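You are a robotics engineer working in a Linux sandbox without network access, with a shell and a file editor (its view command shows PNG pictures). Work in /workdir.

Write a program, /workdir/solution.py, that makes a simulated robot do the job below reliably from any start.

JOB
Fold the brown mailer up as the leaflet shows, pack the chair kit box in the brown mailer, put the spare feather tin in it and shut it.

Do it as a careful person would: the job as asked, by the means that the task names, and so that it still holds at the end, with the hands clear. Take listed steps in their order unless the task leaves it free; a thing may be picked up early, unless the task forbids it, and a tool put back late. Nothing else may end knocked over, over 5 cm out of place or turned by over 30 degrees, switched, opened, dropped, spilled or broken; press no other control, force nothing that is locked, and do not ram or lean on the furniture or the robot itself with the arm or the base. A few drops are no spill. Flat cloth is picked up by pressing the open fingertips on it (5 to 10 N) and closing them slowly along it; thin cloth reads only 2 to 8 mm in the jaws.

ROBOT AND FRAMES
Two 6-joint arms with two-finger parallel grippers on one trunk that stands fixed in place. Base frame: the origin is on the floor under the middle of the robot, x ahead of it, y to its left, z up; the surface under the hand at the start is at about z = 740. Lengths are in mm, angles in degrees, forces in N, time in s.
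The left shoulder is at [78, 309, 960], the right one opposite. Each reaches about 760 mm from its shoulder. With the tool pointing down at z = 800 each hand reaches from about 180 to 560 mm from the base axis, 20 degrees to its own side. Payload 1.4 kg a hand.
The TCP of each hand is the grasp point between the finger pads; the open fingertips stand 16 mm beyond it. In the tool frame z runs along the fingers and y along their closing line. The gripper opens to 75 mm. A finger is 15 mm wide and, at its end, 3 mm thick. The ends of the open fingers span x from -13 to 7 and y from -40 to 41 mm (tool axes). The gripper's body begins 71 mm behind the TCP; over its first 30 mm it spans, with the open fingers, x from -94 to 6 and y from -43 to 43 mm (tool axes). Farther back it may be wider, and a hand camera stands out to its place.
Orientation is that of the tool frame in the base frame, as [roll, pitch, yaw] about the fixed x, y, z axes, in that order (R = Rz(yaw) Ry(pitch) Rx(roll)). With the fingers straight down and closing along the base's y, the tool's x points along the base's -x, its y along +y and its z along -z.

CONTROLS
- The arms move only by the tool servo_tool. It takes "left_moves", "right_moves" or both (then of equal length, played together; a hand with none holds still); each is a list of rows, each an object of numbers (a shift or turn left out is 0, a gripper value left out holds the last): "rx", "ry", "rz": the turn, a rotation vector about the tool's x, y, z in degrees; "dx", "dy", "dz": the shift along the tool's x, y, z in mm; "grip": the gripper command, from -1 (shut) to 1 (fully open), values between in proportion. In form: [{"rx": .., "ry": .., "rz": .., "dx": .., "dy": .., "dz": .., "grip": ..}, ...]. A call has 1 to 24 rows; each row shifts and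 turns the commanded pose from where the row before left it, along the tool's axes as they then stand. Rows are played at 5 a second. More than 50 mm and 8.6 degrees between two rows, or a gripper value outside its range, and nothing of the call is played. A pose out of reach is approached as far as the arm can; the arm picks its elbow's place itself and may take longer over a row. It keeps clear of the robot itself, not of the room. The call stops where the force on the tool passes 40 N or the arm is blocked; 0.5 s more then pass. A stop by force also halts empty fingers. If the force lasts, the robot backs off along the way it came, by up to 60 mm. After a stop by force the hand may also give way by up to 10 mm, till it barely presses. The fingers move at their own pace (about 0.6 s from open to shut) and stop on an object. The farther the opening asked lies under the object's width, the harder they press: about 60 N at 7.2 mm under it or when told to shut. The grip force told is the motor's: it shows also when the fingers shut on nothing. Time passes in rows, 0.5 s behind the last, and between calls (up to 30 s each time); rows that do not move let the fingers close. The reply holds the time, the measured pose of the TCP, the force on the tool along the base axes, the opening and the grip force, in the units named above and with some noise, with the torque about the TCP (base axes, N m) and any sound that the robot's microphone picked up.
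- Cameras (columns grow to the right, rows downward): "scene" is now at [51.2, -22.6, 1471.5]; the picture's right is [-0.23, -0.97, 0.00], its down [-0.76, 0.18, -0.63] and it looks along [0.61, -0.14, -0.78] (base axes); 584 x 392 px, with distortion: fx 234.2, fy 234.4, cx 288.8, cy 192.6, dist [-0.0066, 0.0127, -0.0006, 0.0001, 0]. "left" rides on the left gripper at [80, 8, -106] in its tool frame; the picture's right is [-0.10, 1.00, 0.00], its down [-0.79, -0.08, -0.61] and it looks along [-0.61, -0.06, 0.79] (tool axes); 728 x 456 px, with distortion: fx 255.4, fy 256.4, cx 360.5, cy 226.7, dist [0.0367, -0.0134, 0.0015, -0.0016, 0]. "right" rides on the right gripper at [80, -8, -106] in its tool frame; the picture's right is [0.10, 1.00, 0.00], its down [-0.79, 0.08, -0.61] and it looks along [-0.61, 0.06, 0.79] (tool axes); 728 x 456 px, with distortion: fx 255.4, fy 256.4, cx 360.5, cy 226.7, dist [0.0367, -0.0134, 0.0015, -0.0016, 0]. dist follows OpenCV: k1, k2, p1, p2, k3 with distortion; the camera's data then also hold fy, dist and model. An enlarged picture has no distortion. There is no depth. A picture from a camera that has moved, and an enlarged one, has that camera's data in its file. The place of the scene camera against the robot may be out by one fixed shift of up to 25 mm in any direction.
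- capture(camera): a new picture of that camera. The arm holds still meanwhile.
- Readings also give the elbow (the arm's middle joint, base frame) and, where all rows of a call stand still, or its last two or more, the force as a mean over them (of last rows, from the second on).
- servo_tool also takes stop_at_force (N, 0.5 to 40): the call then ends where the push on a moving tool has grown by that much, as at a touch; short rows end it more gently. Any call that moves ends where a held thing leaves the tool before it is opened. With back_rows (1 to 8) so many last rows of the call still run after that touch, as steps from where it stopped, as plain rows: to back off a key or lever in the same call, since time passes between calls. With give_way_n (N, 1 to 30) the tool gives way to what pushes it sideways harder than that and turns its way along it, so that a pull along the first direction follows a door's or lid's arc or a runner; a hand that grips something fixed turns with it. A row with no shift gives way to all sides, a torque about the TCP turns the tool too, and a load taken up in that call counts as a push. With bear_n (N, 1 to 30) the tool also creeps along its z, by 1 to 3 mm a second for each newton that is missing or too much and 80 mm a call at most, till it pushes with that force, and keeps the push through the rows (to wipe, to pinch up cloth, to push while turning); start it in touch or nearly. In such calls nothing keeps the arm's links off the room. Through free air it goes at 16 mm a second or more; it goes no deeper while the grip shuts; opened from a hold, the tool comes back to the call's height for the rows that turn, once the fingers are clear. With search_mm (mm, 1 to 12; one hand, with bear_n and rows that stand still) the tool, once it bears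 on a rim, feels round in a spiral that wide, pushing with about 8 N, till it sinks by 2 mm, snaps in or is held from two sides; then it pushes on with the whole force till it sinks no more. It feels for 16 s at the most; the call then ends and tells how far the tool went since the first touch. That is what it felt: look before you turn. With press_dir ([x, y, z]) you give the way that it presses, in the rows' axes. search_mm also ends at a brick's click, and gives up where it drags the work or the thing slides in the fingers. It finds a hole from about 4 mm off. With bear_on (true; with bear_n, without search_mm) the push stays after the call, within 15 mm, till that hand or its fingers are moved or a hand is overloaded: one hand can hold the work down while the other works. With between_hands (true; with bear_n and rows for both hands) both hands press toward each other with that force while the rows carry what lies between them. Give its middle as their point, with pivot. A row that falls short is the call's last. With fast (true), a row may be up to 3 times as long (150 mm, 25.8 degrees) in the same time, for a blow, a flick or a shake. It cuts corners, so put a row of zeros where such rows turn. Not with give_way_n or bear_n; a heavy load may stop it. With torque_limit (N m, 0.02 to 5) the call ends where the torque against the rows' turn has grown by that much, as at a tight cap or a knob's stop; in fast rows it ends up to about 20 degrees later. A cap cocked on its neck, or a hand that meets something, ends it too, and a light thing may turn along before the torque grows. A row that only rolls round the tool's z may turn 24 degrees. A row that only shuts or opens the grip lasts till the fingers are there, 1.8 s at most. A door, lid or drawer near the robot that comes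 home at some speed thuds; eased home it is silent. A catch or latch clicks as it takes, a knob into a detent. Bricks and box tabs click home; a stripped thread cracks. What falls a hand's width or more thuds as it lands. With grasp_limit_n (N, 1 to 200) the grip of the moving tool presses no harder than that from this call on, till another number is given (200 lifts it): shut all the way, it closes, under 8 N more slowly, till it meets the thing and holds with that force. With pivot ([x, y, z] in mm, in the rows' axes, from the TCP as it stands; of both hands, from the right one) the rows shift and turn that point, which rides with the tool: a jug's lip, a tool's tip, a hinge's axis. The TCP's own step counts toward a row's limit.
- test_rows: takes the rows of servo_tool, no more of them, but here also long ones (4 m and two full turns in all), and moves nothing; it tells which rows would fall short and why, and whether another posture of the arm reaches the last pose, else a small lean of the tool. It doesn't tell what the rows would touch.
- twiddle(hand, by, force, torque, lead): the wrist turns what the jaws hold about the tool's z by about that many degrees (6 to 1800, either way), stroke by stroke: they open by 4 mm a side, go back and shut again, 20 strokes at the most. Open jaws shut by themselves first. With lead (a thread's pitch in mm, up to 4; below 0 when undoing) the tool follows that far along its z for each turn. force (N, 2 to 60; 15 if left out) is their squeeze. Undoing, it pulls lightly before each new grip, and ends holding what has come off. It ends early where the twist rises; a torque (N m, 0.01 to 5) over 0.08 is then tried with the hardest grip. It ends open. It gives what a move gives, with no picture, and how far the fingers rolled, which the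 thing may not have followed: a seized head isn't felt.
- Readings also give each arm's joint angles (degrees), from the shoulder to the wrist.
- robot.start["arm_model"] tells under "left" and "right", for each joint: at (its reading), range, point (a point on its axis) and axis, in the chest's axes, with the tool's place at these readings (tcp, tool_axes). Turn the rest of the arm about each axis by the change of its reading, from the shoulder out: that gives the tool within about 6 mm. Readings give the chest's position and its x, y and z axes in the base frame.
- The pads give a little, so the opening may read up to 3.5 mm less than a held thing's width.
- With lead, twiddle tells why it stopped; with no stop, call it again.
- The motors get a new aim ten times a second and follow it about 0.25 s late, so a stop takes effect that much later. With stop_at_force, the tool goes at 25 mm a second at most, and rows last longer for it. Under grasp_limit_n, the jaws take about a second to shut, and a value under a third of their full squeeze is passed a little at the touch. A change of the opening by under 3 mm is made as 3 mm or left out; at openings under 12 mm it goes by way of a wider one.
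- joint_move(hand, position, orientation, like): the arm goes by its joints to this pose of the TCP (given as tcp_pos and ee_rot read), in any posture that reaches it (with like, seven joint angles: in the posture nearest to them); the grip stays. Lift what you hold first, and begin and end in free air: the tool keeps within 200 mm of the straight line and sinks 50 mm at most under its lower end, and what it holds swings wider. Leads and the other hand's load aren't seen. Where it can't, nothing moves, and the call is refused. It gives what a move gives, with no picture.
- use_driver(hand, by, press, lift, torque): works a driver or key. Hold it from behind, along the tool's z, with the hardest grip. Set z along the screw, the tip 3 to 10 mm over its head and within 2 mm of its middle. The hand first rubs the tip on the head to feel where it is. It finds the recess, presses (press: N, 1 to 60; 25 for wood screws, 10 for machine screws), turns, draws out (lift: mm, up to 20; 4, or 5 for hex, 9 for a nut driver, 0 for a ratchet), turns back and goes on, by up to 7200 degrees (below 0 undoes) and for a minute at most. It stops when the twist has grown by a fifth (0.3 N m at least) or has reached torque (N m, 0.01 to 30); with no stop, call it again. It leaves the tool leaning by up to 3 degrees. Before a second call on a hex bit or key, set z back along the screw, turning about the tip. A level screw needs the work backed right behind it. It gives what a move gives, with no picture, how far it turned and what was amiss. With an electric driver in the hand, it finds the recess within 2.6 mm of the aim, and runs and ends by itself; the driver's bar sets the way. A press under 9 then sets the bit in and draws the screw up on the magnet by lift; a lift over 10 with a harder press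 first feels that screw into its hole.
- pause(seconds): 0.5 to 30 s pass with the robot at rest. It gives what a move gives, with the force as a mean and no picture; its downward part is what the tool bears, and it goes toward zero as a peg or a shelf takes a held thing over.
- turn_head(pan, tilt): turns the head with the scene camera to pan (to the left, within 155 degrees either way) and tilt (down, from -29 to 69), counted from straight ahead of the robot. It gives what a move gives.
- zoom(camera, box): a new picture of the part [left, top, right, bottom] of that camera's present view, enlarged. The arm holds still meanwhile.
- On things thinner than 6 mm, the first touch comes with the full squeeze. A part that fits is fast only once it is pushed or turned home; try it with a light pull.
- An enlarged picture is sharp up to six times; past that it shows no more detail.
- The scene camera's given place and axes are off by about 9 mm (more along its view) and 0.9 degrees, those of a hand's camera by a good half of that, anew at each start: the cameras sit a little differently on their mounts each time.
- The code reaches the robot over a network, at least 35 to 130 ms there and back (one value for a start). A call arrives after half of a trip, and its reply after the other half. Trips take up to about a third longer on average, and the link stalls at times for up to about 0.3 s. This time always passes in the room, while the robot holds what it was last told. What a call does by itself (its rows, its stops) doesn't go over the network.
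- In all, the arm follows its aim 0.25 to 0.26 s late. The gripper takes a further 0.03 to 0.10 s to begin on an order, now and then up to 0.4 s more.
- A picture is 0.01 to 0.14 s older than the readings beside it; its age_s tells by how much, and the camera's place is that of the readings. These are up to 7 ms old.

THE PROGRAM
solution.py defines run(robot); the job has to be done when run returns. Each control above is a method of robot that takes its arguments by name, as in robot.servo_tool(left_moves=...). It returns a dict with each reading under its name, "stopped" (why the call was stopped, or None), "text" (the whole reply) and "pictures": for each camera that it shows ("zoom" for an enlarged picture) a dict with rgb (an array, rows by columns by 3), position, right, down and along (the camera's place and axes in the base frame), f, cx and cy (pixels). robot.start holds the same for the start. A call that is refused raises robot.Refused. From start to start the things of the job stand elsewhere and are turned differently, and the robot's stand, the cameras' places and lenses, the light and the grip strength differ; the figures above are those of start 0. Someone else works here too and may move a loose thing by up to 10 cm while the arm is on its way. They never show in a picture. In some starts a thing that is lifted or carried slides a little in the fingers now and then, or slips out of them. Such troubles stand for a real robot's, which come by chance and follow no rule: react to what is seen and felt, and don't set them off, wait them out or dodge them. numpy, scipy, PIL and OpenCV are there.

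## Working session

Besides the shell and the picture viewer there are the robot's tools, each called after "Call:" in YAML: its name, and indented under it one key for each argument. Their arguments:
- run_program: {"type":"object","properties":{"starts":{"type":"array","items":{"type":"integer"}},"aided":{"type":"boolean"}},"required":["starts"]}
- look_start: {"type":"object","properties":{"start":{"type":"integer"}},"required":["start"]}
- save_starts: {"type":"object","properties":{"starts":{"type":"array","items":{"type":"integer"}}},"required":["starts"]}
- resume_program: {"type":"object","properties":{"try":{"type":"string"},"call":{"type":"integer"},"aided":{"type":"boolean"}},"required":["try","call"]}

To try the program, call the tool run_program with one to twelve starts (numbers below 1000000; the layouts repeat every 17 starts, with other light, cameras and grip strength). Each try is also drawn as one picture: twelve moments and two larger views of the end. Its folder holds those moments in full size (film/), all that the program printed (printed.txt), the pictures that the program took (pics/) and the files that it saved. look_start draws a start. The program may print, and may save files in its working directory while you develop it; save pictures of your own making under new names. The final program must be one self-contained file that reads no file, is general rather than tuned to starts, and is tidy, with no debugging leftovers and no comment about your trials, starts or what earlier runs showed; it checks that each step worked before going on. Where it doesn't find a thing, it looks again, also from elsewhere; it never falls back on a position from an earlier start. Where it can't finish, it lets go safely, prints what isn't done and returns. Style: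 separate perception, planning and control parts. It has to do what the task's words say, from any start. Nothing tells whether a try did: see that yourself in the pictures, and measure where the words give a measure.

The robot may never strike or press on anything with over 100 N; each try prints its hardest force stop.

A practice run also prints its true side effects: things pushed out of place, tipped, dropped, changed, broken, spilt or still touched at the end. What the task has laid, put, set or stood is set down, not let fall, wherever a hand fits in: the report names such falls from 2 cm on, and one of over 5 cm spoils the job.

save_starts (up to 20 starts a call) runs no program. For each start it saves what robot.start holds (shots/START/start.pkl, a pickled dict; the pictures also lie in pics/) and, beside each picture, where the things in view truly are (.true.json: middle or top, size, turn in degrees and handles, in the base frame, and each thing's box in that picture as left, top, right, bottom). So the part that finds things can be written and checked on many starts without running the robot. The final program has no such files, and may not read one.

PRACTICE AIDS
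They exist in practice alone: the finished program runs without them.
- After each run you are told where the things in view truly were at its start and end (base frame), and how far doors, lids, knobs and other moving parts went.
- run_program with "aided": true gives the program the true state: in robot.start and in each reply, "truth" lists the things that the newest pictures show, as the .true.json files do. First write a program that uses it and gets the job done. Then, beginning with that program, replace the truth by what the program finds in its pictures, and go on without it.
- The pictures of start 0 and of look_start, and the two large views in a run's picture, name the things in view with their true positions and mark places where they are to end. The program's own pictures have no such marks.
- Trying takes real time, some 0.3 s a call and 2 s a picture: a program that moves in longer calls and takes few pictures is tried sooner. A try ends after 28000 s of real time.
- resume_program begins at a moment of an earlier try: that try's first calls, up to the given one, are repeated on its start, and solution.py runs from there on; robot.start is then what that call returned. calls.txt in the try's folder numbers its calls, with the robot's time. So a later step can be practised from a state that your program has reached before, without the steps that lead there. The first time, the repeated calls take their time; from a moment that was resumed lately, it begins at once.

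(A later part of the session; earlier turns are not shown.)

Call:
run_program:
  starts: [17,18,20,28]
  aided: true

```text
start 17: the program crashed; ended at 9 s after 8 calls; force stops 0; side effects: none; picture: runs/102_start17/film.png
truly, at the start (base frame, mm): brown mailer middle [408.0, -193.0, 741.0], turned -100.0 degrees; chair kit box middle [512.0, 184.0, 751.0], turned -18.0 degrees; brown mailer inside top [412.0, -193.0, 743.0], turned -100.0 degrees; spare feather tin middle [347.0, 88.0, 749.0], turned -21.0 degrees; brown mailer front wall middle [326.0, -178.0, 741.0], turned to 0.0 degrees (shut 90.0, open 0.0); brown mailer right front ear middle [306.0, -299.0, 741.0], turned to -0.0 degrees (shut 90.0, open 0.0); brown mailer right outer wall middle [384.0, -327.0, 741.0], turned to -0.0 degrees (shut 90.0, open 0.0); brown mailer right wall top middle [378.0, -362.0, 741.0], turned to -0.0 degrees (shut 90.0, open 0.0); brown mailer left front ear middle [349.0, -58.0, 741.0], turned to -0.0 degrees (shut 90.0, open 0.0); brown mailer back wall middle [491.0, -208.0, 741.0], turned to -0.0 degrees (shut 90.0, open 0.0); brown mailer right back ear middle [468.0, -328.0, 741.0], turned to 0.0 degrees (shut 90.0, open 0.0); brown mailer right inner wall middle [372.0, -396.0, 741.0], turned to -0.0 degrees (shut 90.0, open 0.0); brown mailer left outer wall middle [433.0, -59.0, 741.0], turned to -0.0 degrees (shut 90.0, open 0.0); brown mailer left wall top middle [439.0, -24.0, 741.0], turned to -0.0 degrees (shut 90.0, open 0.0); brown mailer left back ear middle [511.0, -87.0, 741.0], turned to 0.0 degrees (shut 90.0, open 0.0); brown mailer lid middle [572.0, -222.0, 741.0], turned to -0.0 degrees (shut 90.0, open 0.0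)
truly, at the end (base frame, mm): brown mailer middle [408.0, -193.0, 741.0], turned -100.0 degrees; chair kit box middle [512.0, 184.0, 751.0], turned -18.0 degrees; brown mailer inside top [412.0, -193.0, 743.0], turned -100.0 degrees; spare feather tin middle [347.0, 88.0, 749.0], turned -21.0 degrees; brown mailer right inner wall middle [372.0, -396.0, 741.0], turned to -0.0 degrees (shut 90.0, open 0.0); brown mailer right wall top middle [378.0, -362.0, 741.0], turned to -0.0 degrees (shut 90.0, open 0.0); brown mailer right front ear middle [306.0, -299.0, 741.0], turned to -0.0 degrees (shut 90.0, open 0.0); brown mailer right outer wall middle [384.0, -327.0, 741.0], turned to -0.0 degrees (shut 90.0, open 0.0); brown mailer right back ear middle [468.0, -328.0, 741.0], turned to 0.0 degrees (shut 90.0, open 0.0); brown mailer front wall middle [326.0, -178.0, 741.0], turned to 0.0 degrees (shut 90.0, open 0.0)
truly, parts that move: brown mailer front wall turns from 90 (shut) to 0 (open) degrees: 0 at the start, 0 to 0 on the way, 0 at the end; brown mailer right front ear turns from 90 (shut) to 0 (open) degrees: -0 at the start, -0 to -0 on the way, -0 at the end; brown mailer right outer wall turns from 90 (shut) to 0 (open) degrees: -0 at the start, -0 to -0 on the way, -0 at the end; brown mailer right wall top turns from 90 (shut) to 0 (open) degrees: -0 at the start, -0 to -0 on the way, -0 at the end; brown mailer left front ear turns from 90 (shut) to 0 (open) degrees: -0 at the start, -0 to -0 on the way, -0 at the end; brown mailer back wall turns from 90 (shut) to 0 (open) degrees: -0 at the start, -0 to -0 on the way, -0 at the end; brown mailer right back ear turns from 90 (shut) to 0 (open) degrees: 0 at the start, 0 to 0 on the way, 0 at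 the end; brown mailer right inner wall turns from 90 (shut) to 0 (open) degrees: -0 at the start, -0 to -0 on the way, -0 at the end
Traceback (most recent call last):
  File "solution.py", line 2186, in run
    job=Job(robot);job.survey()
                   ~~~~~~~~~~^^
  File "solution.py", line 1882, in survey
    self.eyes.survey(pan, tilt)
    ~~~~~~~~~~~~~~~~^^^^^^^^^^^
  File "solution.py", line 2131, in survey
    try: _survey(s,*a)
         ~~~~~~~^^^^^^
  File "solution.py", line 821, in survey
    if self.look_at_goods(SIZES):
       ~~~~~~~~~~~~~~~~~~^^^^^^^
  File "solution.py", line 857, in look_at_goods
    u, v, _ = apply(inverse(on_table(self.spot)), on_table(spot)[0])
    ^^^^^^^
ValueError: not enough values to unpack (expected 3, got 1)

start 18: the program crashed; ended at 9 s after 8 calls; force stops 0; side effects: none; picture: runs/102_start18/film.png
truly, at the start (base frame, mm): brown mailer middle [457.0, -191.0, 741.0], turned -156.0 degrees; chair kit box middle [481.0, 236.0, 751.0], turned 123.0 degrees; brown mailer inside top [458.0, -195.0, 743.0], turned -156.0 degrees; spare feather tin middle [430.0, 114.0, 749.0], turned -138.0 degrees; brown mailer right front ear middle [311.0, -166.0, 741.0], turned to -0.0 degrees (shut 90.0, open 0.0); brown mailer right outer wall middle [332.0, -247.0, 741.0], turned to -0.0 degrees (shut 90.0, open 0.0); brown mailer right wall top middle [300.0, -261.0, 741.0], turned to -0.0 degrees (shut 90.0, open 0.0); brown mailer right inner wall middle [268.0, -276.0, 741.0], turned to -0.0 degrees (shut 90.0, open 0.0); brown mailer front wall middle [422.0, -115.0, 741.0], turned to 0.0 degrees (shut 90.0, open 0.0); brown mailer right back ear middle [378.0, -317.0, 741.0], turned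 to 0.0 degrees (shut 90.0, open 0.0); brown mailer left front ear middle [535.0, -66.0, 741.0], turned to -0.0 degrees (shut 90.0, open 0.0); brown mailer back wall middle [491.0, -268.0, 741.0], turned to -0.0 degrees (shut 90.0, open 0.0); mailer leaflet middle [669.0, 198.0, 873.0], turned -94.0 degrees; brown mailer right lid wing middle [419.0, -390.0, 741.0], turned to 0.0 degrees (shut 90.0, open 0.0); brown mailer left outer wall middle [581.0, -135.0, 741.0], turned to -0.0 degrees (shut 90.0, open 0.0); brown mailer lid middle [525.0, -343.0, 741.0], turned to -0.0 degrees (shut 90.0, open 0.0)
truly, at the end (base frame, mm): brown mailer middle [457.0, -191.0, 741.0], turned -156.0 degrees; chair kit box middle [481.0, 236.0, 751.0], turned 123.0 degrees; brown mailer inside top [458.0, -195.0, 743.0], turned -156.0 degrees; spare feather tin middle [430.0, 114.0, 749.0], turned -138.0 degrees; brown mailer right lid wing middle [419.0, -390.0, 741.0], turned to 0.0 degrees (shut 90.0, open 0.0); brown mailer right inner wall middle [268.0, -276.0, 741.0], turned to -0.0 degrees (shut 90.0, open 0.0); brown mailer right back ear middle [378.0, -317.0, 741.0], turned to 0.0 degrees (shut 90.0, open 0.0); brown mailer right wall top middle [300.0, -261.0, 741.0], turned to -0.0 degrees (shut 90.0, open 0.0); brown mailer right outer wall middle [332.0, -247.0, 741.0], turned to -0.0 degrees (shut 90.0, open 0.0); brown mailer lid middle [525.0, -343.0, 741.0], turned to -0.0 degrees (shut 90.0, open 0.0); brown mailer tuck flap middle [557.0, -415.0, 741.0], turned to -0.0 degrees (shut 90.0, open 0.0)
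truly, parts that move: brown mailer right front ear turns from 90 (shut) to 0 (open) degrees: -0 at the start, -0 to -0 on the way, -0 at the end; brown mailer right outer wall turns from 90 (shut) to 0 (open) degrees: -0 at the start, -0 to -0 on the way, -0 at the end; brown mailer right wall top turns from 90 (shut) to 0 (open) degrees: -0 at the start, -0 to -0 on the way, -0 at the end; brown mailer right inner wall turns from 90 (shut) to 0 (open) degrees: -0 at the start, -0 to -0 on the way, -0 at the end; brown mailer front wall turns from 90 (shut) to 0 (open) degrees: 0 at the start, 0 to 0 on the way, 0 at the end; brown mailer right back ear turns from 90 (shut) to 0 (open) degrees: 0 at the start, 0 to 0 on the way, 0 at the end; brown mailer left front ear turns from 90 (shut) to 0 (open) degrees: -0 at the start, -0 to -0 on the way, -0 at the end; brown mailer back wall turns from 90 (shut) to 0 (open) degrees: -0 at the start, -0 to -0 on the way, -0 at the end
Traceback (most recent call last):
  File "solution.py", line 2186, in run
    job=Job(robot);job.survey()
                   ~~~~~~~~~~^^
  File "solution.py", line 1882, in survey
    self.eyes.survey(pan, tilt)
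    ~~~~~~~~~~~~~~~~^^^^^^^^^^^
  File "solution.py", line 2131, in survey
    try: _survey(s,*a)
         ~~~~~~~^^^^^^
  File "solution.py", line 821, in survey
    if self.look_at_goods(SIZES):
       ~~~~~~~~~~~~~~~~~~^^^^^^^
  File "solution.py", line 857, in look_at_goods
    u, v, _ = apply(inverse(on_table(self.spot)), on_table(spot)[0])
    ^^^^^^^
ValueError: not enough values to unpack (expected 3, got 1)

start 20: the program crashed; ended at 9 s after 8 calls; force stops 0; side effects: none; picture: runs/102_start20/film.png
truly, at the start (base frame, mm): brown mailer middle [274.0, -166.0, 741.0], turned -85.0 degrees; chair kit box middle [263.0, 306.0, 751.0], turned 100.0 degrees; brown mailer inside top [278.0, -165.0, 743.0], turned -85.0 degrees; spare feather tin middle [278.0, 143.0, 749.0], turned -159.0 degrees; brown mailer back wall middle [358.0, -158.0, 741.0], turned to -0.0 degrees (shut 90.0, open 0.0); brown mailer left back ear middle [345.0, -36.0, 741.0], turned to 0.0 degrees (shut 90.0, open 0.0); brown mailer left outer wall middle [262.0, -30.0, 741.0], turned to -0.0 degrees (shut 90.0, open 0.0); brown mailer front wall middle [190.0, -173.0, 741.0], turned to 0.0 degrees (shut 90.0, open 0.0); brown mailer lid middle [440.0, -151.0, 741.0], turned to -0.0 degrees (shut 90.0, open 0.0); brown mailer left wall top middle [259.0, 6.0, 741.0], turned to -0.0 degrees (shut 90.0, open 0.0); brown mailer left lid wing middle [429.0, -36.0, 741.0], turned to 0.0 degrees (shut 90.0, open 0.0); brown mailer left front ear middle [181.0, -51.0, 741.0], turned to -0.0 degrees (shut 90.0, open 0.0); mailer leaflet middle [566.0, 278.0, 873.0], turned -93.0 degrees; brown mailer right back ear middle [367.0, -280.0, 741.0], turned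 to 0.0 degrees (shut 90.0, open 0.0); brown mailer left inner wall middle [255.0, 40.0, 741.0], turned to -0.0 degrees (shut 90.0, open 0.0); brown mailer right outer wall middle [286.0, -301.0, 741.0], turned to -0.0 degrees (shut 90.0, open 0.0)
truly, at the end (base frame, mm): brown mailer middle [274.0, -166.0, 741.0], turned -85.0 degrees; chair kit box middle [263.0, 306.0, 751.0], turned 100.0 degrees; brown mailer inside top [278.0, -165.0, 743.0], turned -85.0 degrees; spare feather tin middle [278.0, 143.0, 749.0], turned -159.0 degrees; brown mailer right inner wall middle [292.0, -372.0, 741.0], turned to -0.0 degrees (shut 90.0, open 0.0); brown mailer right wall top middle [289.0, -337.0, 741.0], turned to -0.0 degrees (shut 90.0, open 0.0); brown mailer right front ear middle [203.0, -295.0, 741.0], turned to -0.0 degrees (shut 90.0, open 0.0); brown mailer right outer wall middle [286.0, -301.0, 741.0], turned to -0.0 degrees (shut 90.0, open 0.0); brown mailer right back ear middle [367.0, -280.0, 741.0], turned to 0.0 degrees (shut 90.0, open 0.0); brown mailer front wall middle [190.0, -173.0, 741.0], turned to 0.0 degrees (shut 90.0, open 0.0); brown mailer right lid wing middle [450.0, -266.0, 741.0], turned to 0.0 degrees (shut 90.0, open 0.0)
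truly, parts that move: brown mailer back wall turns from 90 (shut) to 0 (open) degrees: -0 at the start, -0 to -0 on the way, -0 at the end; brown mailer left back ear turns from 90 (shut) to 0 (open) degrees: 0 at the start, 0 to 0 on the way, 0 at the end; brown mailer left outer wall turns from 90 (shut) to 0 (open) degrees: -0 at the start, -0 to -0 on the way, -0 at the end; brown mailer front wall turns from 90 (shut) to 0 (open) degrees: 0 at the start, 0 to 0 on the way, 0 at the end; brown mailer lid turns from 90 (shut) to 0 (open) degrees: -0 at the start, -0 to -0 on the way, -0 at the end; brown mailer left wall top turns from 90 (shut) to 0 (open) degrees: -0 at the start, -0 to -0 on the way, -0 at the end; brown mailer left lid wing turns from 90 (shut) to 0 (open) degrees: 0 at the start, 0 to 0 on the way, 0 at the end; brown mailer left front ear turns from 90 (shut) to 0 (open) degrees: -0 at the start, -0 to -0 on the way, -0 at the end
Traceback (most recent call last):
  File "solution.py", line 2186, in run
    job=Job(robot);job.survey()
                   ~~~~~~~~~~^^
  File "solution.py", line 1882, in survey
    self.eyes.survey(pan, tilt)
    ~~~~~~~~~~~~~~~~^^^^^^^^^^^
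  File "solution.py", line 2131, in survey
    try: _survey(s,*a)
         ~~~~~~~^^^^^^
  File "solution.py", line 821, in survey
    if self.look_at_goods(SIZES):
       ~~~~~~~~~~~~~~~~~~^^^^^^^
  File "solution.py", line 857, in look_at_goods
    u, v, _ = apply(inverse(on_table(self.spot)), on_table(spot)[0])
    ^^^^^^^
ValueError: not enough values to unpack (expected 3, got 1)

start 28: the program crashed; ended at 9 s after 8 calls; force stops 0; side effects: none; picture: runs/102_start28/film.png
truly, at the start (base frame, mm): brown mailer middle [262.0, -311.0, 741.0], turned -87.0 degrees; chair kit box middle [356.0, 214.0, 751.0], turned 178.0 degrees; brown mailer inside top [266.0, -310.0, 743.0], turned -87.0 degrees; spare feather tin middle [349.0, -27.0, 749.0], turned 124.0 degrees; brown mailer right outer wall middle [269.0, -446.0, 741.0], turned to -0.0 degrees (shut 90.0, open 0.0); brown mailer right back ear middle [350.0, -429.0, 741.0], turned to 0.0 degrees (shut 90.0, open 0.0); brown mailer right wall top middle [270.0, -482.0, 741.0], turned to -0.0 degrees (shut 90.0, open 0.0); brown mailer left inner wall middle [252.0, -104.0, 741.0], turned to -0.0 degrees (shut 90.0, open 0.0); brown mailer right inner wall middle [272.0, -517.0, 741.0], turned to -0.0 degrees (shut 90.0, open 0.0); brown mailer right front ear middle [185.0, -437.0, 741.0], turned to -0.0 degrees (shut 90.0, open 0.0); brown mailer left wall top middle [254.0, -139.0, 741.0], turned to -0.0 degrees (shut 90.0, open 0.0); brown mailer back wall middle [346.0, -307.0, 741.0], turned to -0.0 degrees (shut 90.0, open 0.0); brown mailer right lid wing middle [434.0, -418.0, 741.0], turned to 0.0 degrees (shut 90.0, open 0.0); brown mailer left outer wall middle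 [256.0, -175.0, 741.0], turned to -0.0 degrees (shut 90.0, open 0.0); brown mailer front wall middle [178.0, -315.0, 741.0], turned to 0.0 degrees (shut 90.0, open 0.0); brown mailer lid middle [428.0, -303.0, 741.0], turned to -0.0 degrees (shut 90.0, open 0.0)
truly, at the end (base frame, mm): brown mailer middle [262.0, -311.0, 741.0], turned -87.0 degrees; chair kit box middle [356.0, 214.0, 751.0], turned 178.0 degrees; brown mailer inside top [266.0, -310.0, 743.0], turned -87.0 degrees; spare feather tin middle [349.0, -27.0, 749.0], turned 124.0 degrees; brown mailer right inner wall middle [272.0, -517.0, 741.0], turned to -0.0 degrees (shut 90.0, open 0.0); brown mailer right wall top middle [270.0, -482.0, 741.0], turned to -0.0 degrees (shut 90.0, open 0.0); brown mailer right front ear middle [185.0, -437.0, 741.0], turned to -0.0 degrees (shut 90.0, open 0.0); brown mailer right outer wall middle [269.0, -446.0, 741.0], turned to -0.0 degrees (shut 90.0, open 0.0); brown mailer right back ear middle [350.0, -429.0, 741.0], turned to 0.0 degrees (shut 90.0, open 0.0); brown mailer front wall middle [178.0, -315.0, 741.0], turned to 0.0 degrees (shut 90.0, open 0.0); brown mailer right lid wing middle [434.0, -418.0, 741.0], turned to 0.0 degrees (shut 90.0, open 0.0); brown mailer back wall middle [346.0, -307.0, 741.0], turned to -0.0 degrees (shut 90.0, open 0.0); brown mailer lid middle [428.0, -303.0, 741.0], turned to -0.0 degrees (shut 90.0, open 0.0); brown mailer left front ear middle [174.0, -192.0, 741.0], turned to -0.0 degrees (shut 90.0, open 0.0); brown mailer left outer wall middle [256.0, -175.0, 741.0], turned to -0.0 degrees (shut 90.0, open 0.0); brown mailer left back ear middle [339.0, -184.0, 741.0], turned to 0.0 degrees (shut 90.0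, open 0.0)
truly, parts that move: brown mailer right outer wall turns from 90 (shut) to 0 (open) degrees: -0 at the start, -0 to -0 on the way, -0 at the end; brown mailer right back ear turns from 90 (shut) to 0 (open) degrees: 0 at the start, 0 to 0 on the way, 0 at the end; brown mailer right wall top turns from 90 (shut) to 0 (open) degrees: -0 at the start, -0 to -0 on the way, -0 at the end; brown mailer left inner wall turns from 90 (shut) to 0 (open) degrees: -0 at the start, -0 to -0 on the way, -0 at the end; brown mailer right inner wall turns from 90 (shut) to 0 (open) degrees: -0 at the start, -0 to -0 on the way, -0 at the end; brown mailer right front ear turns from 90 (shut) to 0 (open) degrees: -0 at the start, -0 to -0 on the way, -0 at the end; brown mailer left wall top turns from 90 (shut) to 0 (open) degrees: -0 at the start, -0 to -0 on the way, -0 at the end; brown mailer back wall turns from 90 (shut) to 0 (open) degrees: -0 at the start, -0 to -0 on the way, -0 at the end
Traceback (most recent call last):
  File "solution.py", line 2186, in run
    job=Job(robot);job.survey()
                   ~~~~~~~~~~^^
  File "solution.py", line 1882, in survey
    self.eyes.survey(pan, tilt)
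    ~~~~~~~~~~~~~~~~^^^^^^^^^^^
  File "solution.py", line 2131, in survey
    try: _survey(s,*a)
         ~~~~~~~^^^^^^
  File "solution.py", line 821, in survey
    if self.look_at_goods(SIZES):
       ~~~~~~~~~~~~~~~~~~^^^^^^^
  File "solution.py", line 857, in look_at_goods
    u, v, _ = apply(inverse(on_table(self.spot)), on_table(spot)[0])
    ^^^^^^^
ValueError: not enough values to unpack (expected 3, got 1)
```

```bash
cd /workdir; ls; wc -l src/*; cat build.sh; cat log.sh
```

```text
build.sh
log.sh
pics
runs
shots
solution.py
src
start0
work
   408 src/a_model.py
   359 src/b_see.py
   109 src/b_zeyes.py
   366 src/c_keys.py
   257 src/c_plan.py
   316 src/d_move.py
   252 src/e_job.py
   137 src/z_dev.py
  2204 total
#!/bin/bash
# usage: build.sh            -> final;   build.sh "dict(until=3)" -> dev
cd /workdir
python - "$1" <<'P'
import glob,sys
s='\n\n\n'.join(open(f).read().strip('\n') for f in sorted(glob.glob('src/[a-e]_*.py')))+'\n'
if sys.argv[1]: s+=open('src/z_dev.py').read()+'\n'+(sys.argv[1] if 'CFG' in sys.argv[1] else 'CFG = '+sys.argv[1])+'\n'
open('solution.py','w').write(s);compile(s,'solution.py','exec')
P
#!/bin/bash
# log.sh RUN [all]
for f in /workdir/runs/$1*/dev.txt; do echo "== $f"; if [ -n "$2" ]; then cat $f; else grep -v '^ \. ' $f; fi; done | sed -E 's/ (fr|[lr](fe|be|o))(89|90)\??( |$)/ /g; s/ (fr|[lr](fe|be|o))(89|90)\??( |$)/ /g; s/ [lr](t8[24]|i97)\??//g; s/ +/ /g' | cut -c1-180
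```

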